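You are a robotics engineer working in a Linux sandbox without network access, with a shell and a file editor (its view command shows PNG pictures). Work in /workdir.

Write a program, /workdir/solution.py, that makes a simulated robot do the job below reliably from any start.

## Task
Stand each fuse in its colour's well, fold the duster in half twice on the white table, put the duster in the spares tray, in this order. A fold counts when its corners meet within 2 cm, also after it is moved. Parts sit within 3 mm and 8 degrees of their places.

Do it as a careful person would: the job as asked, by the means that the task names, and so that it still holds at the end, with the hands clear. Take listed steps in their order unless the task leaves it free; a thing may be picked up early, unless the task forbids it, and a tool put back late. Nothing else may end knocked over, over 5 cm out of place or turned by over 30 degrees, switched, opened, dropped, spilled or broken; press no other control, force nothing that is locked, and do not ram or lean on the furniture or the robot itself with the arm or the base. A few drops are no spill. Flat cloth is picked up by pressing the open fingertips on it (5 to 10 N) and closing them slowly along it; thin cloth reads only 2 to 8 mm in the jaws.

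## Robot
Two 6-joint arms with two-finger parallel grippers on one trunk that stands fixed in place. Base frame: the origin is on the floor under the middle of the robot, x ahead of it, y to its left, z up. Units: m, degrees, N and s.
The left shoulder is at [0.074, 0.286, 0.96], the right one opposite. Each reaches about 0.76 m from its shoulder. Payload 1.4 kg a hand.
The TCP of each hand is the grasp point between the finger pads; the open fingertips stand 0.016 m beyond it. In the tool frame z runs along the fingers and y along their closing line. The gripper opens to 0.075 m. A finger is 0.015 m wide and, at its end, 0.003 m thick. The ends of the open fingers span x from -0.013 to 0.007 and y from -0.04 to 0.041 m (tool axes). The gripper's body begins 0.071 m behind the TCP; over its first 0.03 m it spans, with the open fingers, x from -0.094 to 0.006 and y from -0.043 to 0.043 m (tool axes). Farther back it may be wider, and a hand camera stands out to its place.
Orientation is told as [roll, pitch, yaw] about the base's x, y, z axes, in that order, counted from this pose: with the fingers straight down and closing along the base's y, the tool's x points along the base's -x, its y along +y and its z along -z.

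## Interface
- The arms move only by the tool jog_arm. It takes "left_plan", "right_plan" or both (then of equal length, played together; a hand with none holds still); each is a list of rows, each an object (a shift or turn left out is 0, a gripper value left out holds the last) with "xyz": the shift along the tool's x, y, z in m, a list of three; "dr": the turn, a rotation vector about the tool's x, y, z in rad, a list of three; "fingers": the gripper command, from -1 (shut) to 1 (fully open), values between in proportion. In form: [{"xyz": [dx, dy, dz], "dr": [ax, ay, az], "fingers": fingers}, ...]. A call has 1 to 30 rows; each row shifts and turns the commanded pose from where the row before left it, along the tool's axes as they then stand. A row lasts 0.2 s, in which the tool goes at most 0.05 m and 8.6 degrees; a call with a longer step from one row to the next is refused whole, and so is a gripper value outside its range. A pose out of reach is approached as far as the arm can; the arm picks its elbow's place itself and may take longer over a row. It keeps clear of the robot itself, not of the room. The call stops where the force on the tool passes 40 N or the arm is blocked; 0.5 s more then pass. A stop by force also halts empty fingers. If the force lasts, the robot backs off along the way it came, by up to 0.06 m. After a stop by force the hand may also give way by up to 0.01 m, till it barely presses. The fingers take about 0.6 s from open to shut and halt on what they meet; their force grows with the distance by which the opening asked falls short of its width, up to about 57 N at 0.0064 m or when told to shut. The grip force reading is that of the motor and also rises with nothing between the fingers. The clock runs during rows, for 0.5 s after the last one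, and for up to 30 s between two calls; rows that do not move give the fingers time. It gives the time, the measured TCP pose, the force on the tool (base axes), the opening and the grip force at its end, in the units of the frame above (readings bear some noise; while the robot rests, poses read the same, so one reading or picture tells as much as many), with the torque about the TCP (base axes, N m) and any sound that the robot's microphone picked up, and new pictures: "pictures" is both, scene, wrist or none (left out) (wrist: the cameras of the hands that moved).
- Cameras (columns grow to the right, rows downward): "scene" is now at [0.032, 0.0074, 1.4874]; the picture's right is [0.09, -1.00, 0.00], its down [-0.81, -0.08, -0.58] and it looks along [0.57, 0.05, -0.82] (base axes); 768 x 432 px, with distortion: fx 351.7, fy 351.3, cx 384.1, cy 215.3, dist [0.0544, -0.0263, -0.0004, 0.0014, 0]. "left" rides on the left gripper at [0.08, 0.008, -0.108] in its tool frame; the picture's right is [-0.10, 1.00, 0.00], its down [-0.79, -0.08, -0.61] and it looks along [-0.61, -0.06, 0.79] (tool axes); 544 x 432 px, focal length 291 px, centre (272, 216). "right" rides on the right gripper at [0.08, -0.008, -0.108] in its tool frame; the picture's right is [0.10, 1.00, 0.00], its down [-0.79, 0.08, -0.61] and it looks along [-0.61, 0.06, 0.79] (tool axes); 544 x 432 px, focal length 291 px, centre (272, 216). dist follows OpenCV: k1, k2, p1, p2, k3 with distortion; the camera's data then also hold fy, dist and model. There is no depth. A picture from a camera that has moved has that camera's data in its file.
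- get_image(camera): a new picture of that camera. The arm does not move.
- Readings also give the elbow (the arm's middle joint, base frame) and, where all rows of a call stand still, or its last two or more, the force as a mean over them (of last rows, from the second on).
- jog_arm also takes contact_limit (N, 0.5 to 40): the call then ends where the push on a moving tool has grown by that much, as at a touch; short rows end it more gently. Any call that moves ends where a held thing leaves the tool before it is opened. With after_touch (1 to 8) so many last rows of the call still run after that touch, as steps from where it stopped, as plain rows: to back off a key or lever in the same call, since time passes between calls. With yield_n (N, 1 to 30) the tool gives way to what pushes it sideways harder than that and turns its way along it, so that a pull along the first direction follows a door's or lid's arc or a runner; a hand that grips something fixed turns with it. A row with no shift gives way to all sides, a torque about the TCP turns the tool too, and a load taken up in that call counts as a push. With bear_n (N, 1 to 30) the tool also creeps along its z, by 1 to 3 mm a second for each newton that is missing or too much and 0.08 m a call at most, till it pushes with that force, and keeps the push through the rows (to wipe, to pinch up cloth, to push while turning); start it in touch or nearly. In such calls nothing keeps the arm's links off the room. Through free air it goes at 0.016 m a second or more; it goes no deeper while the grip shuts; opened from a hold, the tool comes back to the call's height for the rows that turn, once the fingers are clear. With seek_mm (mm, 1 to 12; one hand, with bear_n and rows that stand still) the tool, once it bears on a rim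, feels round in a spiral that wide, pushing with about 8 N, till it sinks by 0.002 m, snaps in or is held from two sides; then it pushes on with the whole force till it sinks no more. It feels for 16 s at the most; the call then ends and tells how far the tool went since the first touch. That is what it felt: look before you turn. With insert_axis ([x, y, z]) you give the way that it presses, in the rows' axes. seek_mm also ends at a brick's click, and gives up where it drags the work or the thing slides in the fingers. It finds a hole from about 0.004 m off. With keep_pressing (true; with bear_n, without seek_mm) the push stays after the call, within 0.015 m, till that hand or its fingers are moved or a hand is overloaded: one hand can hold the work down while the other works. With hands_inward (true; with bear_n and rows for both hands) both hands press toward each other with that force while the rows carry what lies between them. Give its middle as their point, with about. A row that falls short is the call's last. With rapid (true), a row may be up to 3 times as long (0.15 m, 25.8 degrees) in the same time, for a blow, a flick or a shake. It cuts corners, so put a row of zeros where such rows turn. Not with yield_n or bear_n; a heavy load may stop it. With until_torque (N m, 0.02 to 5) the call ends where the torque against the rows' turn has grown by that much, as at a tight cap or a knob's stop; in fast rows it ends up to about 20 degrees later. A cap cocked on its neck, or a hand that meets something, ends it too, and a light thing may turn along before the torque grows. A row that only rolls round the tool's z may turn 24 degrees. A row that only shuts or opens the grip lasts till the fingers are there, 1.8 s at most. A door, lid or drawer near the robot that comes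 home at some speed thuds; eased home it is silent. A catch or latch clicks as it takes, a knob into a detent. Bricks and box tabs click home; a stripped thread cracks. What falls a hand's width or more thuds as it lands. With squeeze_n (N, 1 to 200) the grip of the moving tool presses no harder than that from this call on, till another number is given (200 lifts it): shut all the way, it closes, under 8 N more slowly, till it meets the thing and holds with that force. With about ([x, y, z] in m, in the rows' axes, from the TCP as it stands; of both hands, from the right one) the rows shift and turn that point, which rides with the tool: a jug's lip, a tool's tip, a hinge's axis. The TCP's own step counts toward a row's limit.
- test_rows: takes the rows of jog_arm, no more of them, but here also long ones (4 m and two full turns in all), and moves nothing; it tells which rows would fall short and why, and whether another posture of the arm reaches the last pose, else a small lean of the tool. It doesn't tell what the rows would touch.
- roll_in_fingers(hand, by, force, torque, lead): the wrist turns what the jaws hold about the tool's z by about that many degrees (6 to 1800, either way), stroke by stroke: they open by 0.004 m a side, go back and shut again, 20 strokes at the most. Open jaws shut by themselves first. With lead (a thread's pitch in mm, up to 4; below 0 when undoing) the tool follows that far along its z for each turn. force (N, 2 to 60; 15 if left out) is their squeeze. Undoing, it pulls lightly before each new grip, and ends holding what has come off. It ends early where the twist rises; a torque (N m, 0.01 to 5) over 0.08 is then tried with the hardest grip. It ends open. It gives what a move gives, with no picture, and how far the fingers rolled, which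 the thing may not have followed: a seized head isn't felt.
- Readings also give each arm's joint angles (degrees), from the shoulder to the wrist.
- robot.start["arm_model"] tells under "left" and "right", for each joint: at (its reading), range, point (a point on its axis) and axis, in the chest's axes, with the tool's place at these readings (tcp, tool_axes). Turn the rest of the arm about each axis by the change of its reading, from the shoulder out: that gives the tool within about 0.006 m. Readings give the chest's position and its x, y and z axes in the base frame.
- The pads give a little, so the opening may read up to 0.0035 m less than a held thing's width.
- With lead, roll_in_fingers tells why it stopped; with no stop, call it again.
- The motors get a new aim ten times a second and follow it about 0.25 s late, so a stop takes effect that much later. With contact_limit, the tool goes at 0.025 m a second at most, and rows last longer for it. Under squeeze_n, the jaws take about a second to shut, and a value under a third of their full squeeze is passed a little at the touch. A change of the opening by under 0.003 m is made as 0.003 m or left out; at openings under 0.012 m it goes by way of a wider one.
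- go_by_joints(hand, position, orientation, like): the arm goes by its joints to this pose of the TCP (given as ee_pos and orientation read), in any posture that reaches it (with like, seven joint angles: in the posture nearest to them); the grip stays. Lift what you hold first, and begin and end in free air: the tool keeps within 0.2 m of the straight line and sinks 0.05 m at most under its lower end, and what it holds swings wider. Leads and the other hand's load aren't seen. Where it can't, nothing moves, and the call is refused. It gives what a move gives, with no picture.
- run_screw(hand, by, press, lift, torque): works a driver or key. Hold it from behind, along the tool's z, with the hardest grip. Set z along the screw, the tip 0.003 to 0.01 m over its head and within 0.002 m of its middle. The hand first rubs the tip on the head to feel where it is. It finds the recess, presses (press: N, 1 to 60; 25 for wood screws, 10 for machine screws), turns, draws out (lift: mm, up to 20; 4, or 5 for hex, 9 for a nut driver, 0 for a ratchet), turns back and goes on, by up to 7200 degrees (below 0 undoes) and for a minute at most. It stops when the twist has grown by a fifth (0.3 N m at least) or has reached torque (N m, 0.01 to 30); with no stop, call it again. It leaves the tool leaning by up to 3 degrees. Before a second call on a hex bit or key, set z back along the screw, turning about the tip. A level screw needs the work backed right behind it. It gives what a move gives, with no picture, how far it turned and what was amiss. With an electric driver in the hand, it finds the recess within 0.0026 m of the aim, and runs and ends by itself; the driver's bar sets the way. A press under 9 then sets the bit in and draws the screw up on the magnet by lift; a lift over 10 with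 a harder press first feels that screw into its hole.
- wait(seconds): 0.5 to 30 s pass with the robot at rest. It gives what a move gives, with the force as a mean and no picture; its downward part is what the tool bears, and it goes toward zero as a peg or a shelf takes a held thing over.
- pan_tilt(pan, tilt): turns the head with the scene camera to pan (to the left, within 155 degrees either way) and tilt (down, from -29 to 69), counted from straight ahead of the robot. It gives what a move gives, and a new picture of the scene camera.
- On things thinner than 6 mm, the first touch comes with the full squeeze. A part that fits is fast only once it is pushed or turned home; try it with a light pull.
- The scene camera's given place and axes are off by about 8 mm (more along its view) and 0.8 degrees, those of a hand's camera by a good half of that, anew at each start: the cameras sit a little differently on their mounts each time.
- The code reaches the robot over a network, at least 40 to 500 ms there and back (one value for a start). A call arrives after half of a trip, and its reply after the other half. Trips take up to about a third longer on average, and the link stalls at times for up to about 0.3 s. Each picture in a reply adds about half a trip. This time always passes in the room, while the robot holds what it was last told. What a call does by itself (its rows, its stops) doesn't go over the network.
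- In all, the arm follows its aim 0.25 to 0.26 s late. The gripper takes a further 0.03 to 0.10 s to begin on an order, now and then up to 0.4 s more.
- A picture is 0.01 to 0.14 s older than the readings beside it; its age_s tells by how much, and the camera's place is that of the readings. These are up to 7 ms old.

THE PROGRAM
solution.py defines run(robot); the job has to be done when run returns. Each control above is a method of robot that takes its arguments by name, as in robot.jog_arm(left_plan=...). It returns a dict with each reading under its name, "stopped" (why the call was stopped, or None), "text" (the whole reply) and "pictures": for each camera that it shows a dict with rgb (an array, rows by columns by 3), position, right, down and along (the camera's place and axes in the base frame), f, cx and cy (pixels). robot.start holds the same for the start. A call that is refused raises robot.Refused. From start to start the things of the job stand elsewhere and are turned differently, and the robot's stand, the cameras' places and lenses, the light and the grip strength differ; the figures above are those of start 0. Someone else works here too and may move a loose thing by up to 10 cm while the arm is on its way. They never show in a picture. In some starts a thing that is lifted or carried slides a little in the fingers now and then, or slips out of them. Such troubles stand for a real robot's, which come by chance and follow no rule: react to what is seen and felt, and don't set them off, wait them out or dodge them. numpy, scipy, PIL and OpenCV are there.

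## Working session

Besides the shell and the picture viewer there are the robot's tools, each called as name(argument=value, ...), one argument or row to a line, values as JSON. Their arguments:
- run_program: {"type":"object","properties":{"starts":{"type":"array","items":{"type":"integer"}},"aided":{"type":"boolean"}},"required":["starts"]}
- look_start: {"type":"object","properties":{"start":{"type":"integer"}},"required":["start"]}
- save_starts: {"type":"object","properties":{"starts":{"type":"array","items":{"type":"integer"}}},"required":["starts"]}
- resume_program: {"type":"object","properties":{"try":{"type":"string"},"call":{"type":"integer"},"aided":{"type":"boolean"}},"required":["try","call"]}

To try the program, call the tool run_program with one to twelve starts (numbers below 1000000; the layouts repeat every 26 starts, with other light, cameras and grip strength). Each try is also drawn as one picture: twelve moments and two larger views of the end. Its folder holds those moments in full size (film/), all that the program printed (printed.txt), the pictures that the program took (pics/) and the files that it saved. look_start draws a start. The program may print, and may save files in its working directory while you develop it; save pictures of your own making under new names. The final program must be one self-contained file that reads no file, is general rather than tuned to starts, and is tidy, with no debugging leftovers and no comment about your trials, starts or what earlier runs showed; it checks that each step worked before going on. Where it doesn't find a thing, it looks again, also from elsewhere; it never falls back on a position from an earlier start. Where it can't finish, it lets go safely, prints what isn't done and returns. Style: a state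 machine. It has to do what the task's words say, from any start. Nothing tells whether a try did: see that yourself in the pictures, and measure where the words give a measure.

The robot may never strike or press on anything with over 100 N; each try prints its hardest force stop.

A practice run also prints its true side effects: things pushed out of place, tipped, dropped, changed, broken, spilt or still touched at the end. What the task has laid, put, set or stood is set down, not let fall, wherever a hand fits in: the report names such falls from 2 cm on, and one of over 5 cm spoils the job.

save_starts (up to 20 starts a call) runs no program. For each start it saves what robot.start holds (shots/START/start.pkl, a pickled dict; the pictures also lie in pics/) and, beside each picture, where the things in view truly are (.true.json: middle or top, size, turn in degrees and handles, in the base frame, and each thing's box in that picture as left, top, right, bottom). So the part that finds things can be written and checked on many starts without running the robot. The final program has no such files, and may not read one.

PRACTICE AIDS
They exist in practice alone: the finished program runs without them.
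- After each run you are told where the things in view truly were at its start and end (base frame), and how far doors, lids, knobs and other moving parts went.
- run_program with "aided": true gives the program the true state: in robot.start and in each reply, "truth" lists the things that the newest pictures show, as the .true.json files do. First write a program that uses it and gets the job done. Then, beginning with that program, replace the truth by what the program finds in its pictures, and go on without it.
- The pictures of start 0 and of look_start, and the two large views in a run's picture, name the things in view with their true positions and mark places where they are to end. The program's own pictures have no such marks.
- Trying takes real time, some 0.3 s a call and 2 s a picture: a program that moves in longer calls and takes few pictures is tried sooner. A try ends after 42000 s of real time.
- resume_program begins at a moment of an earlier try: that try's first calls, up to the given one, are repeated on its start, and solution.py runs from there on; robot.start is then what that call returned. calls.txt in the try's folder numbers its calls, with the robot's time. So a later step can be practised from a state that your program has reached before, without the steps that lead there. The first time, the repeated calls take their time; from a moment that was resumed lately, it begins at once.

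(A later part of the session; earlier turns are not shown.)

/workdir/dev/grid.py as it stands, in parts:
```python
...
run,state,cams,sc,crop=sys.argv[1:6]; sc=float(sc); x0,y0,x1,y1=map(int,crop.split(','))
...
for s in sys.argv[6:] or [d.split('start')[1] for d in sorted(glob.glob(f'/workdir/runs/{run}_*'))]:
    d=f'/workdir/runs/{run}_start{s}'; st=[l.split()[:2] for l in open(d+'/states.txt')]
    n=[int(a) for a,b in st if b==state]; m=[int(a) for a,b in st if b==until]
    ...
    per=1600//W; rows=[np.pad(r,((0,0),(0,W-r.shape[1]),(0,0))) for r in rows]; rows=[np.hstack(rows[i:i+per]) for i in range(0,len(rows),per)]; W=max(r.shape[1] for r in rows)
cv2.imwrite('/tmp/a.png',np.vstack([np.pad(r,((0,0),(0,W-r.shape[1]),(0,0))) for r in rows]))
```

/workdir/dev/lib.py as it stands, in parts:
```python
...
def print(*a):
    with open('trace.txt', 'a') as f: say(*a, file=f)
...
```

run_program(
  starts=[53,55,56,57,58,61,63,64,66,70,71,72],
  aided=true,
)

```text
start 53: the program ran to its end; ended at 231 s after 108 calls; force stops 0; side effects: none; picture: runs/034_start53/film.png
truly, at the start (base frame, m): green spare fuse middle [0.306, -0.33, 0.769], turned -76.0 degrees; red spare fuse middle [0.301, -0.127, 0.769], turned -52.0 degrees; blue spare fuse middle [0.342, -0.467, 0.769], turned -68.0 degrees; yellow spare fuse middle [0.304, -0.233, 0.769], turned -93.0 degrees; white spare fuse middle [0.323, -0.42, 0.769], turned -92.0 degrees; duster middle [0.469, 0.184, 0.762], its own corners [[0.407, 0.269, 0.741], [0.392, 0.139, 0.768], [0.453, 0.082, 0.741], [0.573, 0.306, 0.741]], 29% lying open; white table top [0.533, -0.021, 0.74], turned -81.0 degrees; spares tray top [0.574, -0.318, 0.744], turned -81.0 degrees; spares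 tray middle [0.544, -0.323, 0.755], turned -81.0 degrees
truly, at the end (base frame, m): green spare fuse middle [0.306, -0.33, 0.769], turned -76.0 degrees; red spare fuse middle [0.301, -0.127, 0.769], turned -52.0 degrees; yellow spare fuse middle [0.304, -0.233, 0.769], turned -93.0 degrees; duster middle [0.404, 0.13, 0.743], its own corners [[0.317, 0.308, 0.752], [0.361, -0.04, 0.754], [0.344, -0.057, 0.741], [0.334, 0.31, 0.741]], 46% lying open; spares tray middle [0.544, -0.323, 0.755], turned -81.0 degrees
Not done: stand the fuses in their wells; fold the duster twice; put the duster in the tray

start 55: the program ran to its end; ended at 210 s after 108 calls; force stops 0; side effects: none; picture: runs/034_start55/film.png
truly, at the start (base frame, m): green spare fuse middle [0.298, -0.284, 0.769], turned -94.0 degrees; red spare fuse middle [0.269, -0.168, 0.769], turned -86.0 degrees; blue spare fuse middle [0.311, -0.423, 0.769], turned -100.0 degrees; yellow spare fuse middle [0.285, -0.218, 0.769], turned -92.0 degrees; white spare fuse middle [0.3, -0.333, 0.769], turned -75.0 degrees; duster middle [0.479, 0.199, 0.762], its own corners [[0.423, 0.288, 0.741], [0.398, 0.16, 0.768], [0.455, 0.098, 0.741], [0.591, 0.313, 0.741]], 29% lying open; white table top [0.527, -0.01, 0.74], turned -86.0 degrees; spares tray top [0.545, -0.309, 0.744], turned -86.0 degrees; spares tray middle [0.515, -0.312, 0.755], turned -86.0 degrees
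truly, at the end (base frame, m): green spare fuse middle [0.298, -0.284, 0.769], turned -94.0 degrees; red spare fuse middle [0.269, -0.168, 0.769], turned -86.0 degrees; yellow spare fuse middle [0.285, -0.218, 0.769], turned -92.0 degrees; white spare fuse middle [0.3, -0.333, 0.769], turned -75.0 degrees; duster middle [0.391, 0.129, 0.743], its own corners [[0.321, 0.313, 0.754], [0.37, -0.027, 0.749], [0.329, -0.06, 0.741], [0.322, 0.307, 0.741]], 49% lying open; spares tray middle [0.515, -0.312, 0.755], turned -86.0 degrees
Not done: stand the fuses in their wells; fold the duster twice; put the duster in the tray

start 56: the program ran to its end; ended at 210 s after 114 calls; force stops 0; side effects: none; picture: runs/034_start56/film.png
truly, at the start (base frame, m): green spare fuse middle [0.323, -0.283, 0.769], turned -110.0 degrees; red spare fuse middle [0.284, -0.19, 0.769], turned -66.0 degrees; blue spare fuse middle [0.373, -0.461, 0.769], turned -56.0 degrees; yellow spare fuse middle [0.292, -0.111, 0.769], turned -104.0 degrees; white spare fuse middle [0.33, -0.337, 0.769], turned -80.0 degrees; duster middle [0.428, 0.215, 0.762], its own corners [[0.36, 0.296, 0.741], [0.353, 0.166, 0.768], [0.418, 0.112, 0.741], [0.524, 0.343, 0.741]], 29% lying open; white table top [0.504, 0.014, 0.74], turned -78.0 degrees; spares tray top [0.563, -0.28, 0.744], turned -78.0 degrees; spares tray middle [0.532, -0.286, 0.755], turned -78.0 degrees
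truly, at the end (base frame, m): green spare fuse middle [0.323, -0.283, 0.769], turned -110.0 degrees; red spare fuse middle [0.284, -0.19, 0.769], turned -66.0 degrees; blue spare fuse middle [0.373, -0.461, 0.769], turned -56.0 degrees; yellow spare fuse middle [0.292, -0.111, 0.769], turned -104.0 degrees; white spare fuse middle [0.33, -0.337, 0.769], turned -80.0 degrees; duster middle [0.399, 0.198, 0.748], its own corners [[0.29, 0.229, 0.748], [0.317, 0.281, 0.75], [0.324, 0.248, 0.761], [0.289, 0.228, 0.741]], 24% lying open; white table top [0.504, 0.014, 0.74], turned -78.0 degrees; spares tray top [0.563, -0.28, 0.744], turned -78.0 degrees; spares tray middle [0.532, -0.286, 0.755], turned -78.0 degrees
Not done: stand the fuses in their wells; fold the duster twice; put the duster in the tray

start 57: the program ran to its end; ended at 235 s after 135 calls; force stops 0; side effects: none; picture: runs/034_start57/film.png
truly, at the start (base frame, m): green spare fuse middle [0.278, -0.343, 0.769], turned -86.0 degrees; red spare fuse middle [0.401, -0.155, 0.769], turned -119.0 degrees; blue spare fuse middle [0.302, -0.462, 0.769], turned -82.0 degrees; yellow spare fuse middle [0.286, -0.249, 0.769], turned -69.0 degrees; white spare fuse middle [0.277, -0.414, 0.769], turned -82.0 degrees; duster middle [0.454, 0.16, 0.762], its own corners [[0.396, 0.248, 0.741], [0.374, 0.119, 0.768], [0.433, 0.059, 0.741], [0.563, 0.277, 0.741]], 29% lying open; white table top [0.508, -0.048, 0.74], turned -84.0 degrees; spares tray top [0.534, -0.346, 0.744], turned -84.0 degrees; spares tray middle [0.503, -0.35, 0.755], turned -84.0 degrees
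truly, at the end (base frame, m): green spare fuse middle [0.278, -0.343, 0.769], turned -86.0 degrees; red spare fuse middle [0.401, -0.155, 0.769], turned -119.0 degrees; blue spare fuse middle [0.302, -0.462, 0.769], turned -82.0 degrees; yellow spare fuse middle [0.286, -0.249, 0.769], turned -69.0 degrees; white spare fuse middle [0.277, -0.414, 0.769], turned -82.0 degrees; duster middle [0.423, 0.181, 0.746], its own corners [[0.347, 0.256, 0.744], [0.342, 0.276, 0.754], [0.381, 0.254, 0.77], [0.342, 0.251, 0.741]], 25% lying open; white table top [0.508, -0.048, 0.74], turned -84.0 degrees; spares tray top [0.534, -0.346, 0.744], turned -84.0 degrees; spares tray middle [0.503, -0.35, 0.755], turned -84.0 degrees
Not done: stand the fuses in their wells; fold the duster twice; put the duster in the tray

start 58: the program ran to its end; ended at 220 s after 140 calls; force stops 0; side effects: none; picture: runs/034_start58/film.png
truly, at the start (base frame, m): green spare fuse middle [0.244, -0.33, 0.769], turned -75.0 degrees; red spare fuse middle [0.279, -0.18, 0.769], turned -113.0 degrees; blue spare fuse middle [0.249, -0.452, 0.769], turned -67.0 degrees; yellow spare fuse middle [0.251, -0.22, 0.769], turned -80.0 degrees; white spare fuse middle [0.25, -0.405, 0.769], turned -85.0 degrees; duster middle [0.451, 0.155, 0.762], its own corners [[0.396, 0.244, 0.741], [0.37, 0.117, 0.768], [0.426, 0.054, 0.741], [0.565, 0.267, 0.741]], 29% lying open; white table top [0.497, -0.055, 0.74], turned -86.0 degrees; spares tray top [0.511, -0.355, 0.744], turned -86.0 degrees; spares tray middle [0.48, -0.357, 0.755], turned -86.0 degrees
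truly, at the end (base frame, m): green spare fuse middle [0.244, -0.33, 0.769], turned -75.0 degrees; red spare fuse middle [0.279, -0.18, 0.769], turned -113.0 degrees; blue spare fuse middle [0.249, -0.452, 0.769], turned -67.0 degrees; yellow spare fuse middle [0.251, -0.22, 0.769], turned -80.0 degrees; white spare fuse middle [0.25, -0.405, 0.769], turned -85.0 degrees; duster middle [0.442, 0.171, 0.75], its own corners [[0.354, 0.224, 0.744], [0.344, 0.268, 0.741], [0.363, 0.257, 0.759], [0.357, 0.224, 0.741]], 25% lying open; white table top [0.497, -0.055, 0.74], turned -86.0 degrees; spares tray top [0.511, -0.355, 0.744], turned -86.0 degrees; spares tray middle [0.48, -0.357, 0.755], turned -86.0 degrees
Not done: stand the fuses in their wells; fold the duster twice; put the duster in the tray

start 61: the program ran to its end; ended at 219 s after 122 calls; force stops 0; side effects: none; picture: runs/034_start61/film.png
truly, at the start (base frame, m): green spare fuse middle [0.271, -0.331, 0.769], turned -81.0 degrees; red spare fuse middle [0.283, -0.128, 0.769], turned -116.0 degrees; blue spare fuse middle [0.303, -0.453, 0.769], turned -103.0 degrees; yellow spare fuse middle [0.261, -0.198, 0.769], turned -113.0 degrees; white spare fuse middle [0.301, -0.408, 0.769], turned -74.0 degrees; duster middle [0.437, 0.182, 0.762], its own corners [[0.375, 0.267, 0.741], [0.359, 0.138, 0.768], [0.42, 0.08, 0.741], [0.541, 0.303, 0.741]], 29% lying open; white table top [0.5, -0.023, 0.74], turned -82.0 degrees; spares tray top [0.538, -0.321, 0.744], turned -82.0 degrees; spares tray middle [0.508, -0.325, 0.755], turned -82.0 degrees
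truly, at the end (base frame, m): green spare fuse middle [0.271, -0.331, 0.769], turned -81.0 degrees; red spare fuse middle [0.283, -0.128, 0.769], turned -116.0 degrees; blue spare fuse middle [0.303, -0.453, 0.769], turned -103.0 degrees; yellow spare fuse middle [0.261, -0.198, 0.769], turned -113.0 degrees; white spare fuse middle [0.301, -0.408, 0.769], turned -74.0 degrees; duster middle [0.435, 0.227, 0.748], its own corners [[0.324, 0.267, 0.744], [0.384, 0.223, 0.752], [0.379, 0.239, 0.763], [0.352, 0.28, 0.741]], 24% lying open; white table top [0.5, -0.023, 0.74], turned -82.0 degrees; spares tray top [0.538, -0.321, 0.744], turned -82.0 degrees; spares tray middle [0.508, -0.325, 0.755], turned -82.0 degrees
Not done: stand the fuses in their wells; fold the duster twice; put the duster in the tray

start 63: the program ran to its end; ended at 235 s after 140 calls; force stops 0; side effects: none; picture: runs/034_start63/film.png
truly, at the start (base frame, m): green spare fuse middle [0.34, -0.308, 0.769], turned -90.0 degrees; red spare fuse middle [0.375, -0.114, 0.769], turned -90.0 degrees; blue spare fuse middle [0.396, -0.472, 0.769], turned -76.0 degrees; yellow spare fuse middle [0.33, -0.229, 0.769], turned -88.0 degrees; white spare fuse middle [0.348, -0.383, 0.769], turned -77.0 degrees; duster middle [0.446, 0.207, 0.762], its own corners [[0.376, 0.285, 0.741], [0.373, 0.155, 0.768], [0.44, 0.104, 0.741], [0.538, 0.338, 0.741]], 29% lying open; white table top [0.529, 0.009, 0.74], turned -76.0 degrees; spares tray top [0.597, -0.283, 0.744], turned -76.0 degrees; spares tray middle [0.567, -0.291, 0.755], turned -76.0 degrees
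truly, at the end (base frame, m): green spare fuse middle [0.34, -0.308, 0.769], turned -90.0 degrees; red spare fuse middle [0.375, -0.114, 0.769], turned -90.0 degrees; blue spare fuse middle [0.396, -0.472, 0.769], turned -76.0 degrees; yellow spare fuse middle [0.33, -0.229, 0.769], turned -88.0 degrees; white spare fuse middle [0.348, -0.383, 0.769], turned -77.0 degrees; duster middle [0.437, 0.21, 0.747], its own corners [[0.328, 0.249, 0.741], [0.345, 0.214, 0.759], [0.339, 0.19, 0.745], [0.357, 0.261, 0.741]], 23% lying open; white table top [0.529, 0.009, 0.74], turned -76.0 degrees; spares tray top [0.597, -0.283, 0.744], turned -76.0 degrees; spares tray middle [0.567, -0.291, 0.755], turned -76.0 degrees
Not done: stand the fuses in their wells; fold the duster twice; put the duster in the tray

start 64: the program ran to its end; ended at 212 s after 125 calls; force stops 0; side effects: none; picture: runs/034_start64/film.png
truly, at the start (base frame, m): green spare fuse middle [0.278, -0.248, 0.769], turned -93.0 degrees; red spare fuse middle [0.289, -0.133, 0.769], turned -97.0 degrees; blue spare fuse middle [0.327, -0.425, 0.769], turned -71.0 degrees; yellow spare fuse middle [0.294, -0.201, 0.769], turned -89.0 degrees; white spare fuse middle [0.289, -0.311, 0.769], turned -88.0 degrees; duster middle [0.431, 0.251, 0.762], its own corners [[0.367, 0.334, 0.741], [0.355, 0.205, 0.768], [0.417, 0.148, 0.741], [0.533, 0.374, 0.741]], 29% lying open; white table top [0.499, 0.047, 0.74], turned -80.0 degrees; spares tray top [0.545, -0.249, 0.744], turned -80.0 degrees; spares tray middle [0.514, -0.254, 0.755], turned -80.0 degrees
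truly, at the end (base frame, m): green spare fuse middle [0.278, -0.248, 0.769], turned -93.0 degrees; red spare fuse middle [0.289, -0.133, 0.769], turned -97.0 degrees; blue spare fuse middle [0.327, -0.425, 0.769], turned -71.0 degrees; yellow spare fuse middle [0.294, -0.201, 0.769], turned -89.0 degrees; white spare fuse middle [0.289, -0.311, 0.769], turned -88.0 degrees; duster middle [0.465, 0.21, 0.75], its own corners [[0.369, 0.258, 0.745], [0.407, 0.272, 0.769], [0.393, 0.225, 0.748], [0.385, 0.256, 0.741]], 22% lying open; white table top [0.499, 0.047, 0.74], turned -80.0 degrees; spares tray top [0.545, -0.249, 0.744], turned -80.0 degrees; spares tray middle [0.514, -0.254, 0.755], turned -80.0 degrees
Not done: stand the fuses in their wells; fold the duster twice; put the duster in the tray

start 66: the program ran to its end; ended at 182 s after 109 calls; force stops 0; side effects: none; picture: runs/034_start66/film.png
truly, at the start (base frame, m): green spare fuse middle [0.334, -0.312, 0.769], turned -83.0 degrees; red spare fuse middle [0.346, -0.11, 0.769], turned -68.0 degrees; blue spare fuse middle [0.347, -0.473, 0.769], turned -62.0 degrees; yellow spare fuse middle [0.302, -0.183, 0.769], turned -58.0 degrees; white spare fuse middle [0.328, -0.248, 0.769], turned -64.0 degrees; duster middle [0.449, 0.201, 0.762], its own corners [[0.383, 0.283, 0.741], [0.373, 0.154, 0.768], [0.437, 0.098, 0.741], [0.548, 0.327, 0.741]], 29% lying open; white table top [0.521, -0.001, 0.74], turned -79.0 degrees; spares tray top [0.574, -0.296, 0.744], turned -79.0 degrees; spares tray middle [0.543, -0.302, 0.755], turned -79.0 degrees
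truly, at the end (base frame, m): green spare fuse middle [0.334, -0.312, 0.769], turned -83.0 degrees; red spare fuse middle [0.346, -0.11, 0.769], turned -68.0 degrees; blue spare fuse middle [0.347, -0.473, 0.769], turned -62.0 degrees; yellow spare fuse middle [0.302, -0.183, 0.769], turned -58.0 degrees; white spare fuse middle [0.328, -0.248, 0.769], turned -64.0 degrees; duster middle [0.425, 0.124, 0.742], its own corners [[0.331, 0.304, 0.748], [0.396, -0.045, 0.75], [0.347, -0.057, 0.751], [0.336, 0.304, 0.741]], 51% lying open; spares tray middle [0.543, -0.302, 0.755], turned -79.0 degrees
Not done: stand the fuses in their wells; fold the duster twice; put the duster in the tray

start 70: the program ran to its end; ended at 227 s after 109 calls; force stops 0; side effects: none; picture: runs/034_start70/film.png
truly, at the start (base frame, m): green spare fuse middle [0.299, -0.283, 0.769], turned -80.0 degrees; red spare fuse middle [0.252, -0.119, 0.769], turned -88.0 degrees; blue spare fuse middle [0.326, -0.393, 0.769], turned -78.0 degrees; yellow spare fuse middle [0.278, -0.201, 0.769], turned -99.0 degrees; white spare fuse middle [0.311, -0.342, 0.769], turned -83.0 degrees; duster middle [0.422, 0.238, 0.762], its own corners [[0.356, 0.319, 0.741], [0.347, 0.189, 0.768], [0.411, 0.135, 0.741], [0.52, 0.364, 0.741]], 29% lying open; white table top [0.496, 0.036, 0.74], turned -79.0 degrees; spares tray top [0.551, -0.259, 0.744], turned -79.0 degrees; spares tray middle [0.521, -0.265, 0.755], turned -79.0 degrees
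truly, at the end (base frame, m): green spare fuse middle [0.299, -0.283, 0.769], turned -80.0 degrees; red spare fuse middle [0.252, -0.119, 0.769], turned -88.0 degrees; yellow spare fuse middle [0.278, -0.201, 0.769], turned -99.0 degrees; white spare fuse middle [0.311, -0.342, 0.769], turned -83.0 degrees; duster middle [0.431, 0.137, 0.742], its own corners [[0.344, 0.317, 0.754], [0.397, -0.027, 0.748], [0.345, -0.026, 0.751], [0.344, 0.313, 0.741]], 50% lying open; white table top [0.496, 0.036, 0.74], turned -79.0 degrees; spares tray top [0.551, -0.259, 0.744], turned -79.0 degrees; spares tray middle [0.521, -0.265, 0.755], turned -79.0 degrees
Not done: stand the fuses in their wells; fold the duster twice; put the duster in the tray

start 71: the program ran to its end; ended at 216 s after 112 calls; force stops 0; side effects: none; picture: runs/034_start71/film.png
truly, at the start (base frame, m): green spare fuse middle [0.291, -0.306, 0.769], turned -87.0 degrees; red spare fuse middle [0.353, -0.138, 0.769], turned -96.0 degrees; blue spare fuse middle [0.422, -0.507, 0.769], turned -84.0 degrees; yellow spare fuse middle [0.283, -0.181, 0.769], turned -100.0 degrees; white spare fuse middle [0.318, -0.396, 0.769], turned -75.0 degrees; duster middle [0.466, 0.178, 0.762], its own corners [[0.407, 0.265, 0.741], [0.388, 0.136, 0.768], [0.448, 0.077, 0.741], [0.573, 0.297, 0.741]], 29% lying open; white table top [0.525, -0.028, 0.74], turned -83.0 degrees; spares tray top [0.558, -0.326, 0.744], turned -83.0 degrees; spares tray middle [0.527, -0.33, 0.755], turned -83.0 degrees
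truly, at the end (base frame, m): green spare fuse middle [0.291, -0.306, 0.769], turned -87.0 degrees; red spare fuse middle [0.353, -0.138, 0.769], turned -96.0 degrees; blue spare fuse middle [0.422, -0.507, 0.769], turned -84.0 degrees; yellow spare fuse middle [0.283, -0.181, 0.769], turned -100.0 degrees; duster middle [0.392, 0.124, 0.744], its own corners [[0.318, 0.29, 0.757], [0.326, -0.024, 0.756], [0.345, -0.063, 0.741], [0.352, 0.289, 0.741]], 46% lying open; spares tray middle [0.527, -0.33, 0.755], turned -83.0 degrees
Not done: stand the fuses in their wells; fold the duster twice; put the duster in the tray

start 72: the program ran to its end; ended at 246 s after 135 calls; force stops 0; side effects: none; picture: runs/034_start72/film.png
truly, at the start (base frame, m): green spare fuse middle [0.308, -0.295, 0.769], turned -72.0 degrees; red spare fuse middle [0.418, -0.094, 0.769], turned -107.0 degrees; blue spare fuse middle [0.345, -0.399, 0.769], turned -73.0 degrees; yellow spare fuse middle [0.317, -0.187, 0.769], turned -72.0 degrees; white spare fuse middle [0.325, -0.34, 0.769], turned -91.0 degrees; duster middle [0.437, 0.219, 0.762], its own corners [[0.37, 0.3, 0.741], [0.363, 0.17, 0.768], [0.428, 0.116, 0.741], [0.533, 0.347, 0.741]], 29% lying open; white table top [0.515, 0.019, 0.74], turned -78.0 degrees; spares tray top [0.575, -0.275, 0.744], turned -78.0 degrees; spares tray middle [0.545, -0.281, 0.755], turned -78.0 degrees
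truly, at the end (base frame, m): green spare fuse middle [0.308, -0.295, 0.769], turned -72.0 degrees; red spare fuse middle [0.462, -0.063, 0.752], turned -48.0 degrees; yellow spare fuse middle [0.317, -0.187, 0.769], turned -72.0 degrees; duster middle [0.428, 0.134, 0.742], its own corners [[0.336, 0.309, 0.756], [0.363, -0.049, 0.754], [0.357, -0.054, 0.741], [0.329, 0.306, 0.741]], 51% lying open; white table top [0.515, 0.019, 0.74], turned -78.0 degrees; spares tray middle [0.545, -0.281, 0.755], turned -78.0 degrees
Not done: stand the fuses in their wells; fold the duster twice; put the duster in the tray
```

```bash
cd /workdir; for s in 53 55 56 57 58 61 63 64 66 70 71 72; do echo "== $s $(grep variant runs/034_start$s/trace.txt | cut -d' ' -f3-)"; grep "TRUTH \(aimed\|FOLD1\)" runs/034_start$s/trace.txt | head -2 | sed 's/\[\[.*\]\] top/ /; s/spread.*//'; done; grep -v "pic\|arrive\|lean\|clearance" runs/034_start57/trace.txt | sed -n '/first/,$p' | cut -c1-200
```

```text
== 53 {z: 0.02, less2: 0.3}
TRUTH aimed   37 | 3-0 [-26 14 -36] 2-1 [-13 -30 -27] 0-1 [-15 325 9] 
TRUTH FOLD1   19 | 3-0 [17 2 -11] 2-1 [0 -12 -11] 0-1 [-42 355 0] 
== 55 {pin: True, less2: 0.3, z2: 0.03}
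TRUTH aimed   27 | 3-0 [-38 -3 -26] 2-1 [-12 -35 -16] 0-1 [-12 331 10] 
TRUTH FOLD1   30 | 3-0 [-45 7 -29] 2-1 [-19 -26 -2] 0-1 [6 326 27] 
== 56 {}
TRUTH aimed   31 | 3-0 [-39 17 -30] 2-1 [-29 -35 -19] 0-1 [-35 315 11] 
TRUTH FOLD1   25 | 3-0 [-5 7 -24] 2-1 [-14 -18 -10] 0-1 [-54 341 14] 
== 57 {z: 0.02, less2: 0.3}
TRUTH aimed   38 | 3-0 [-39 15 -37] 2-1 [-31 -31 -25] 0-1 [15 317 12] 
TRUTH FOLD1   17 | 3-0 [-10 -7 -3] 2-1 [-12 -14 -10] 0-1 [3 357 -7] 
== 58 {z: 0.032, z2: 0.03}
TRUTH aimed   47 | 3-0 [-42 15 -46] 2-1 [-28 -29 -46] 0-1 [-1 320 0] 
TRUTH FOLD1   11 | 3-0 [1 -2 -10] 2-1 [1 -6 -10] 0-1 [-18 362 0] 
== 61 {z: 0.02, less2: 0.3}
TRUTH aimed   35 | 3-0 [-6 17 -34] 2-1 [-28 -29 -26] 0-1 [-53 317 8] 
TRUTH FOLD1   24 | 3-0 [24 6 -3] 2-1 [-11 -11 -2] 0-1 [-67 348 1] 
== 63 {pin: True, less2: 0.3, z2: 0.03}
TRUTH aimed   30 | 3-0 [10 13 -29] 2-1 [-27 -33 -19] 0-1 [-41 323 10] 
TRUTH FOLD1   28 | 3-0 [39 -6 0] 2-1 [-13 -23 -2] 0-1 [-59 351 -2] 
== 64 {}
TRUTH aimed   24 | 3-0 [-22 23 -13] 2-1 [-36 -30 -17] 0-1 [-2 312 -4] 
TRUTH FOLD1   26 | 3-0 [13 1 -17] 2-1 [-22 -23 -11] 0-1 [-23 341 6] 
== 66 {z: 0.032, z2: 0.03}
TRUTH aimed   47 | 3-0 [-40 14 -46] 2-1 [-33 -30 -26] 0-1 [-7 323 20] 
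TRUTH FOLD1   13 | 3-0 [6 -1 -7] 2-1 [-12 -15 -5] 0-1 [-33 354 2] 
== 70 {z: 0.032, z2: 0.03}
TRUTH aimed   46 | 3-0 [-44 15 -45] 2-1 [-35 -29 -32] 0-1 [11 320 13] 
TRUTH FOLD1   14 | 3-0 [0 -3 -13] 2-1 [-16 -14 -10] 0-1 [-15 355 3] 
== 71 {pin: True, less2: 0.3, z2: 0.03}
TRUTH aimed   27 | 3-0 [-9 14 -26] 2-1 [25 -71 -18] 0-1 [37 285 8] 
TRUTH FOLD1   22 | 3-0 [35 3 -19] 2-1 [39 -55 -3] 0-1 [6 305 16] 
== 72 {}
TRUTH aimed   28 | 3-0 [-40 12 -15] 2-1 [-33 -32 -16] 0-1 [-15 320 11] 
TRUTH FOLD1   25 | 3-0 [-11 1 -24] 2-1 [-18 -17 -10] 0-1 [-32 347 14] 
#46 t=94 first
TRUTH flat [[334 390 2] [333 22 2] [698 3 5] [704 351 3]] top 13 | 3-0 [370 -39 1] 2-1 [365 -19 3] 0-1 [1 368 0] spread 531
quad -2.437 0.3878 0.3786 0.14
  scene corner left True [0.3367 0.4033 0.7367] 132.7
  scene corner right True [0.332 0.0301 0.7367] -138.2
  corner [0.3247 0.3923 0.7367] 134 0.8627 moved [-12 -11 0]
  corner [0.323 0.0248 0.7367] -135 0.7823 moved [-9 -5.4 0]
  seen - true {left: [-9.3 2.3 -5.3], right: [-10 2.8 -5.3]}
   pressed (left, [334.8 378.8 3.4], w, 49.8, Fz, 10.3, tilt, -1.2) (right, [336 34.5 -1.9], w, 50.2, Fz, 6.2, tilt, 0.8)
     off {left: [-2.2 -0.7 2], right: [0.4 -2.8 -3.4]}
   pressed (left, [334.9 378.8 3.8], w, 49.8, Fz, 7.3, tilt, -1.2) (right, [335.6 35 -2.1], w, 50.2, Fz, 9.8, tilt, 0.8)
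     off {left: [-2.1 -0.7 0.4], right: [0 -2.3 -0.2]}
   closed (left, [345.9 365.6 4.1], w, 1.7, Fz, 9.2, tilt, -11.2) (right, [352.5 53.6 -1.6], w, 2.3, Fz, 9.4, tilt, 12.5)
     off {left: [-7.1 2.6 1], right: [0.6 0 0.8]}
   lifted (left, [357.4 360.8 25.8], w, 1.7, Fz, -1, tilt, -0.6) (right, [354.7 58.4 24.8], w, 2.3, Fz, -0.1, tilt, 0)
#59 t=114 fold1
   moved (left, [308.6 319.3 386.7], w, 1.7, Fz, -1.4, tilt, -19.3) (right, [304.3 25.1 384.3], w, 2.3, Fz, 0.4, tilt, 27)
TRUTH hang [[312 325 405] [304 20 392] [349 -10 51] [325 352 78]] top 405 | 3-0 [13 27 -327] 2-1 [45 -30 -341] 0-1 [8 305 13] spread 489
   moved (left, [609.4 319.1 105.8], w, 1.7, Fz, 1.3, tilt, -11.7) (right, [606 24.9 103], w, 2.3, Fz, -0.3, tilt, 30.6)
TRUTH laid [[620 323 128] [607 16 117] [357 -23 1] [363 341 1]] top 128 | 3-0 [-257 18 -127] 2-1 [-250 -39 -116] 0-1 [13 307 11] spread 453
   moved (left, [397.3 316.4 73.2], w, 1.7, Fz, -0.4, tilt, -0.7) (right, [396.5 20 69.2], w, 2.3, Fz, -0.6, tilt, 0.4)
  corner [0.3536 0.3484 0.7367] 140.4 0.6244 moved [43.6 -6.6 0]
  corner [0.3471 -0.0195 0.7367] -135.3 0.8758 moved [37.1 -4.5 0]
TRUTH over [[416 320 89] [403 15 80] [356 -23 1] [363 341 1]] top 89 | 3-0 [-53 21 -88] 2-1 [-47 -38 -79] 0-1 [13 305 9] spread 364
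   aimed (left, [382.4 320.6 21.6], w, 1.7, Fz, 1.4, tilt, -0.1) (right, [378 12.1 14.6], w, 2.3, Fz, 0.1, tilt, 0.6)
TRUTH aimed [[402 325 38] [387 8 26] [356 -23 1] [363 340 1]] top 38 | 3-0 [-39 15 -37] 2-1 [-31 -31 -25] 0-1 [15 317 12] spread 363
TRUTH released [[371 348 4] [368 -9 11] [356 -23 1] [361 341 1]] top 17 | 3-0 [-10 -7 -3] 2-1 [-12 -14 -10] 0-1 [3 357 -7] spread 371
#77 t=144 second
TRUTH FOLD1 [[371 348 4] [368 -9 11] [356 -23 1] [361 341 1]] top 17 | 3-0 [-10 -7 -3] 2-1 [-12 -14 -10] 0-1 [3 357 -7] spread 371
quad -1.123 0.193 0.3861 0.07306
  corner [0.3472 -0.019 0.7367] -134.6 0.883 moved [-10.5 -4.3 0]
   pressed (right, [358.3 -10.2 -1.2], w, 49.8, Fz, 10.6, tilt, 3.3)
     off {right: [-1.7 -3.5 -3.3]}
   pressed (right, [358.3 -10.2 -1.6], w, 49.8, Fz, 10.7, tilt, 3.2)
     off {right: [-1.8 -3.5 -0.4]}
   closed (right, [374.3 8.1 -0.7], w, 2.6, Fz, 9.6, tilt, 15)
     off {right: [-2.4 -1.2 -0.2]}
TRUTH stack pinched [[369 344 4] [385 -4 20] [382 6 2] [361 339 1]] top 20 | 3-0 [-8 -5 -3] 2-1 [-3 10 -18] 0-1 [-16 348 -16] spread 349
  corner [0.3481 -0.0194 0.7367] -132.6 0.5959 moved [0.9 -0.3 0]
   pressed (right, [360.4 -9.6 -0.6], w, 49.5, Fz, 8.2, tilt, 4.8)
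     off {right: [-0.5 -2.5 -2.3]}
   closed (right, [374.6 3.5 -0.9], w, 2.6, Fz, 8.8, tilt, 14.1)
     off {right: [-2.9 -5.4 -3.7]}
TRUTH stack pinched [[369 341 4] [378 0 20] [377 7 2] [361 336 1]] top 21 | 3-0 [-8 -5 -3] 2-1 [-1 7 -18] 0-1 [-9 341 -16] spread 341
  corner not found
   pressed (right, [360.5 -11 -1.5], w, 50.2, Fz, 8.4, tilt, 2.3)
     off {right: [-0.3 -3.9 -4.1]}
   pressed (right, [361.2 -11.9 -2.1], w, 50.2, Fz, 11.1, tilt, 2.2)
     off {right: [0.3 -4.8 -0.6]}
   closed (right, [376.9 3.3 -1.3], w, 3.3, Fz, 7.6, tilt, 14.2)
     off {right: [-0.7 -5.6 -0.1]}
TRUTH stack pinched [[368 336 4] [385 -7 20] [379 7 1] [360 332 1]] top 24 | 3-0 [-8 -4 -3] 2-1 [-6 14 -19] 0-1 [-17 343 -16] spread 344
  crease 0.1672 right edge -0.03064
   pressed (left, [508 3.2 1.2], w, 49.8, Fz, 6.8, tilt, -2.5)
     off {left: [-3.1 0.9 -1.8]}
   closed (left, [497.8 0.5 3], w, 1.7, Fz, 3.6, tilt, -11.9)
     off {left: [9.9 -2.3 0.1]}
TRUTH crease pinched [[371 334 4] [385 -6 19] [381 9 1] [364 330 1]] top 24 | 3-0 [-7 -4 -3] 2-1 [-4 15 -18] 0-1 [-14 340 -15] spread 341
#116 t=204 fold2
   moved (left, [482.1 3.7 155.6], w, 1.7, Fz, 0, tilt, -7.3) (right, [380.5 8.4 154.9], w, 3, Fz, -0.5, tilt, 22.9)
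TRUTH up [[352 258 4] [386 -3 175] [382 5 153] [345 253 1]] top 175 | 3-0 [-7 -5 -3] 2-1 [-4 8 -22] 0-1 [-34 261 -171] spread 314
  span 0.2456
   moved (left, [488.9 160 89.1], w, 1.7, Fz, 0.3, tilt, -9) (right, [384.4 172.9 89.3], w, 3, Fz, -0.8, tilt, -0.2)
  corner [0.3319 0.2572 0.7367] 145.7 0.1432 moved [-6.6 -1.1 0]
TRUTH over [[352 258 4] [392 166 112] [393 166 88] [345 253 1]] top 112 | 3-0 [-7 -5 -3] 2-1 [1 0 -24] 0-1 [-40 92 -108] spread 149
   moved (left, [464.2 218.8 36.1], w, 1.7, Fz, -0.2, tilt, -9.6) (right, [358.4 229.8 35.9], w, 3, Fz, 0.9, tilt, -0.4)
   aimed (left, [462.3 221.3 19.6], w, 1.7, Fz, 2.4, tilt, -9.7) (right, [359.9 231.3 20.6], w, 3, Fz, 0.2, tilt, 0)
TRUTH aimed [[348 256 5] [369 224 44] [371 224 20] [342 251 1]] top 44 | 3-0 [-6 -5 -4] 2-1 [2 0 -24] 0-1 [-21 32 -39] spread 58
TRUTH released [[347 256 4] [342 276 14] [381 254 30] [342 251 1]] top 38 | 3-0 [-5 -5 -3] 2-1 [39 -22 16] 0-1 [5 -20 -10] spread 49
#134 t=234 third
TRUTH FOLD2 [[347 256 4] [342 276 14] [381 254 30] [342 251 1]] top 38 | 3-0 [-5 -5 -3] 2-1 [39 -22 16] 0-1 [5 -20 -10] spread 49
quad 4.128 0.204 0.2026 0.03557
```

```bash
cd /workdir && cat dev/grid.py; cat > dev/at.py <<'E'
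"""at.py RUN 'regex' offsets(comma, in pictures before(-)/after(+) the line) cols scale crop starts..."""
import sys,re,cv2,numpy as np
run,pat,offs,cols,scale,crop,*starts=sys.argv[1:]; cols=int(cols); scale=float(scale); ims=[]
nth=0
if '@' in pat: pat,nth=pat.split('@'); nth=int(nth)
for s in starts:
    d=f'/workdir/runs/{run}_start{s}'; L=open(d+'/trace.txt').read().split('\n')
    hits=[i for i,l in enumerate(L) if re.search(pat,l)]
    if len(hits)<=(nth if nth>=0 else -nth-1): continue
    i=hits[nth]; pics=[(j,*re.match(r'\s*#(\d+) pic (\w)',l).groups()) for j,l in enumerate(L) if re.match(r'\s*#\d+ pic',l)]
    for o in map(int,offs.split(',')):
        c=[p for p in pics if p[0]<i] if o<0 else [p for p in pics if p[0]>i]
        try: _,n,cam=c[o if o<0 else o-1]
        except IndexError: continue
        im=cv2.imread(f'{d}/p{int(n):03d}{cam}.png')
        if crop!='-': x0,y0,x1,y1=map(int,crop.split(',')); im=im[y0:y1,x0:x1]
        if cam!='s': im=im[::-1,::-1]
        im=cv2.resize(im,None,fx=scale,fy=scale,interpolation=cv2.INTER_CUBIC if scale>1 else cv2.INTER_AREA); cv2.putText(im,f'{s}:{n}{cam}',(2,12),0,0.45,(255,0,0),1); ims.append(im)
h,w=max(i.shape[0] for i in ims),max(i.shape[1] for i in ims); out=np.zeros((h*-(-len(ims)//cols),w*cols,3),np.uint8)
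for k,im in enumerate(ims): out[k//cols*h:k//cols*h+im.shape[0],k%cols*w:k%cols*w+im.shape[1]]=im
cv2.imwrite('/tmp/a.png',out); print(out.shape)
E
python dev/at.py 034 'TRUTH FOLD1' -1 4 1.3 210,130,490,320 53 55 56 57 58 61 63 64 66 70 71 72
```

```text
"""grid.py RUN from_state cams scale crop starts... : one row of pictures per start, from a state on"""
import sys,glob,re,cv2,numpy as np
run,state,cams,sc,crop=sys.argv[1:6]; sc=float(sc); x0,y0,x1,y1=map(int,crop.split(','))
state,_,until=state.partition(':')
rows=[]
for s in sys.argv[6:] or [d.split('start')[1] for d in sorted(glob.glob(f'/workdir/runs/{run}_*'))]:
    d=f'/workdir/runs/{run}_start{s}'; st=[l.split()[:2] for l in open(d+'/states.txt')]
    n=[int(a) for a,b in st if b==state]; m=[int(a) for a,b in st if b==until]
    if not n: continue
    row=[]
    for f in sorted(glob.glob(d+'/p[0-9]*.png')):
        k,c=re.search(r'p(\d+)(\w)\.png',f).groups()
        if int(k)>n[0] and c in cams and not (m and int(k)>m[0]):
            im=cv2.imread(f)
            im=im[y0:y1,x0:x1] if c=='s' else cv2.resize(im,(int(544*(y1-y0)/432),y1-y0),interpolation=cv2.INTER_AREA)
            im=cv2.resize(im,None,fx=sc,fy=sc,interpolation=cv2.INTER_AREA if sc<1 else cv2.INTER_CUBIC); cv2.putText(im,f'{s}:{k}{c}',(2,12),0,0.45,(0,0,255),1); row.append(im)
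    if row: rows.append(np.hstack(row))
W=max(r.shape[1] for r in rows)
if W<800 and len(rows)>3:
    per=1600//W; rows=[np.pad(r,((0,0),(0,W-r.shape[1]),(0,0))) for r in rows]; rows=[np.hstack(rows[i:i+per]) for i in range(0,len(rows),per)]; W=max(r.shape[1] for r in rows)
cv2.imwrite('/tmp/a.png',np.vstack([np.pad(r,((0,0),(0,W-r.shape[1]),(0,0))) for r in rows]))
(741, 1456, 3)
```

View /tmp/a.png

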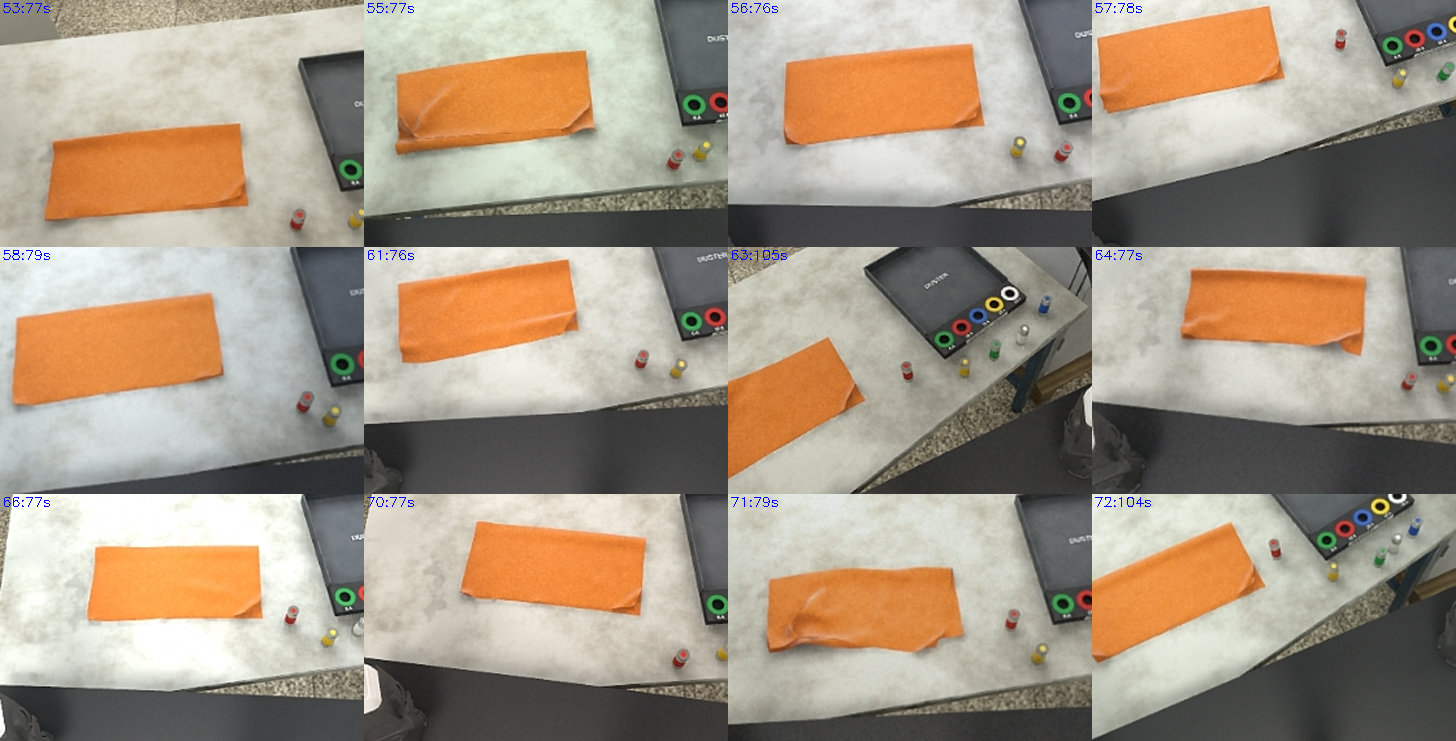

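```bash
cd /workdir && python dev/at.py 034 'TRUTH released' -4,-3,-2,-1 4 0.68 - 58 66 57 72
```

```text
(1176, 1480, 3)
```

View /tmp/a.png

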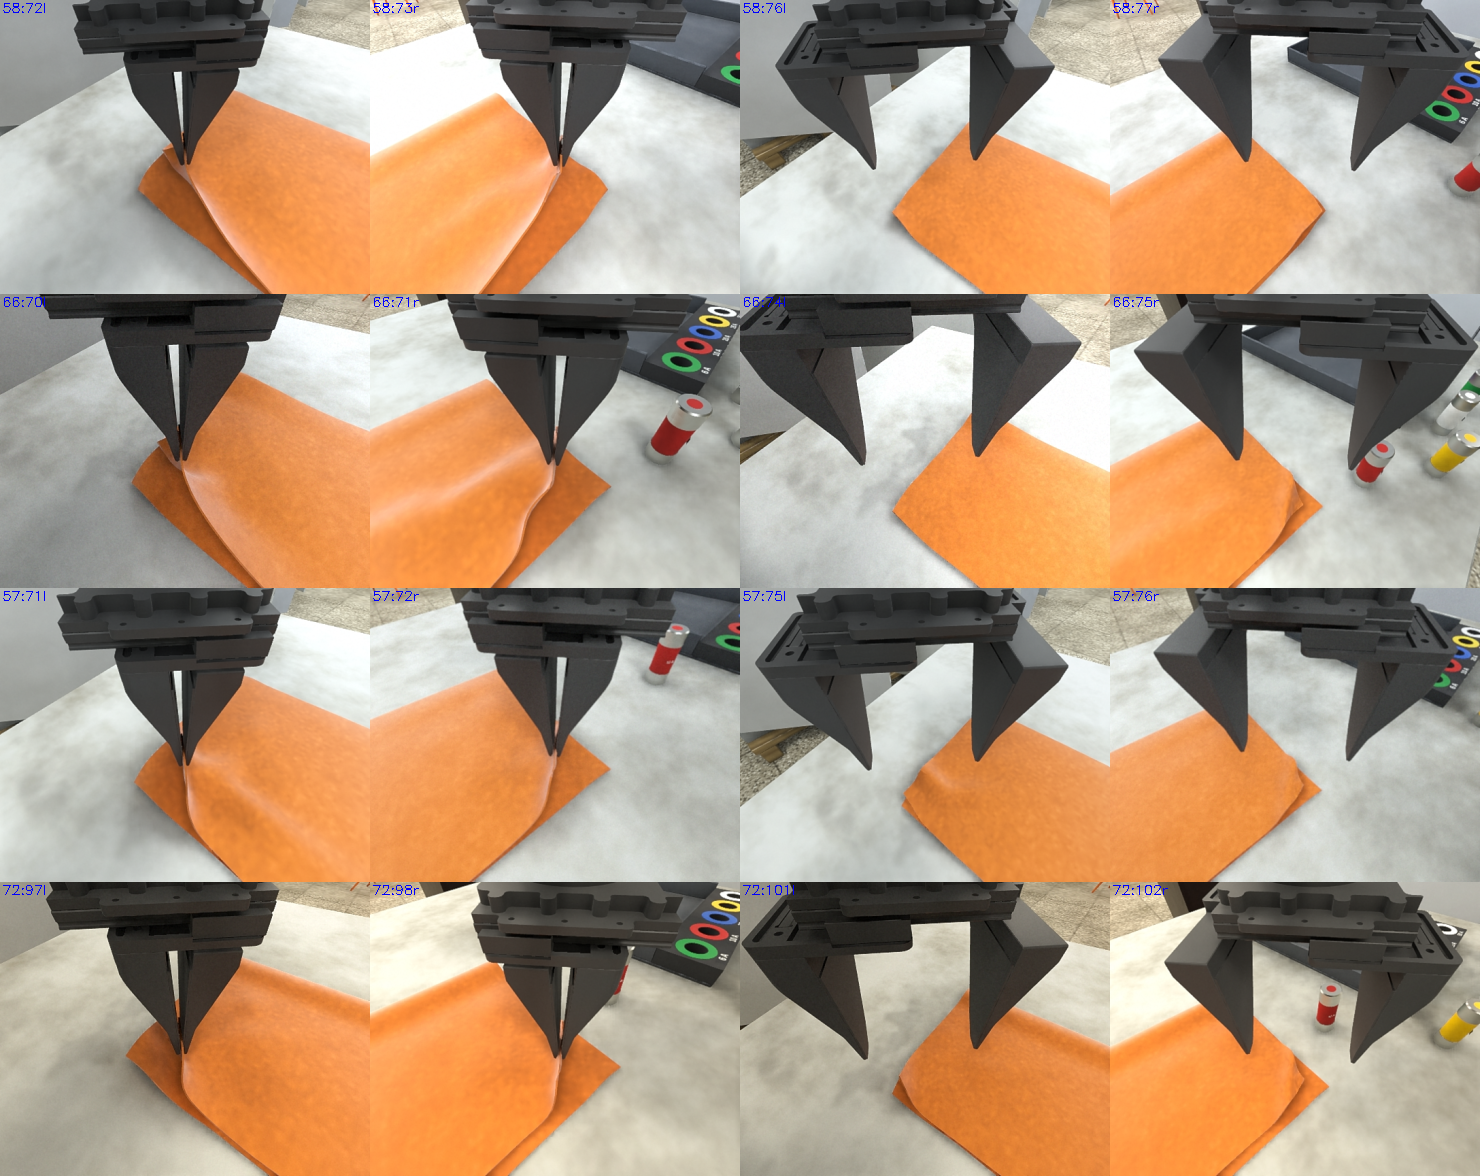

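```bash
cd /workdir && for s in 53 55 56 57 58 61 63 64 66 70 71 72; do echo "== $s"; awk '/ first$/{p=1} p' runs/034_start$s/trace.txt | grep "closed\|corner not\|stack pinched\|fold1\|fold2" | sed -E 's/.*closed \(left[^w]*w, ([0-9.]+).*right[^w]*w, ([0-9.]+).*/L\1 R\2/; s/.*closed \((.)[^w]*w, ([0-9.]+).*/\1\2/; s/TRUTH stack pinched \[\[[^]]*\] \[[-0-9]* [-0-9]* ([0-9]*)\] \[[-0-9]* [-0-9]* ([0-9]*)\].*/z(\1,\2)/; s/#.* //' | tr '\n' ' '; echo; done; python dev/at.py 034 'TRUTH released@1' -7,-4,-3,-2,-1 5 0.55 - 56 57 58 64
```

```text
== 53
L1.8 R2.4 fold1 r3 z(22,9) r3 z(22,3) r3 z(12,2) 
== 55
L1.8 R2.3 fold1 r2.1 z(1,21) r2.3 z(2,14) r1.8 z(6,5) 
== 56
L1.8 R2.3 fold1 r3.9 z(21,17) l3.6 fold2 
== 57
L1.7 R2.3 fold1 r2.6 z(20,2) r2.6 z(20,2)   corner not found r3.3 z(20,1) l1.7 fold2 
== 58
L1.7 R2.4 fold1 r2.4 z(28,2) r2.4 z(26,16) r3.1 z(29,2) l8.5 fold2 
== 61
L1.7 R2.5 fold1   corner not found r2.5 z(20,2) r3.2 z(14,3) l1.9 fold2 
== 63
L1.8 R2.4 fold1   corner not found r3.1 z(6,8) l2.5 fold2 
== 64
L1.8 R2.3 fold1 r2.2 z(1,2) r3.7 z(1,2) l2.3 fold2 
== 66
L1.9 R3.6 fold1 r2.6 z(19,2)   corner not found r2.6 z(23,21) r2.6 z(17,23) 
== 70
L1.8 R2.3 fold1 r2.3 z(20,2) r2.3 z(12,21) r2.3 z(1,20) 
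== 71
L1.9 R2.3 fold1   corner not found r2.3 z(8,2)   corner not found r2.3 z(29,3) r2.3 z(19,0) 
== 72
L1.9 R2.4 fold1 r2.4 z(20,8) r2.6 z(36,3) r2.6 z(36,2) 
(952, 2110, 3)
```

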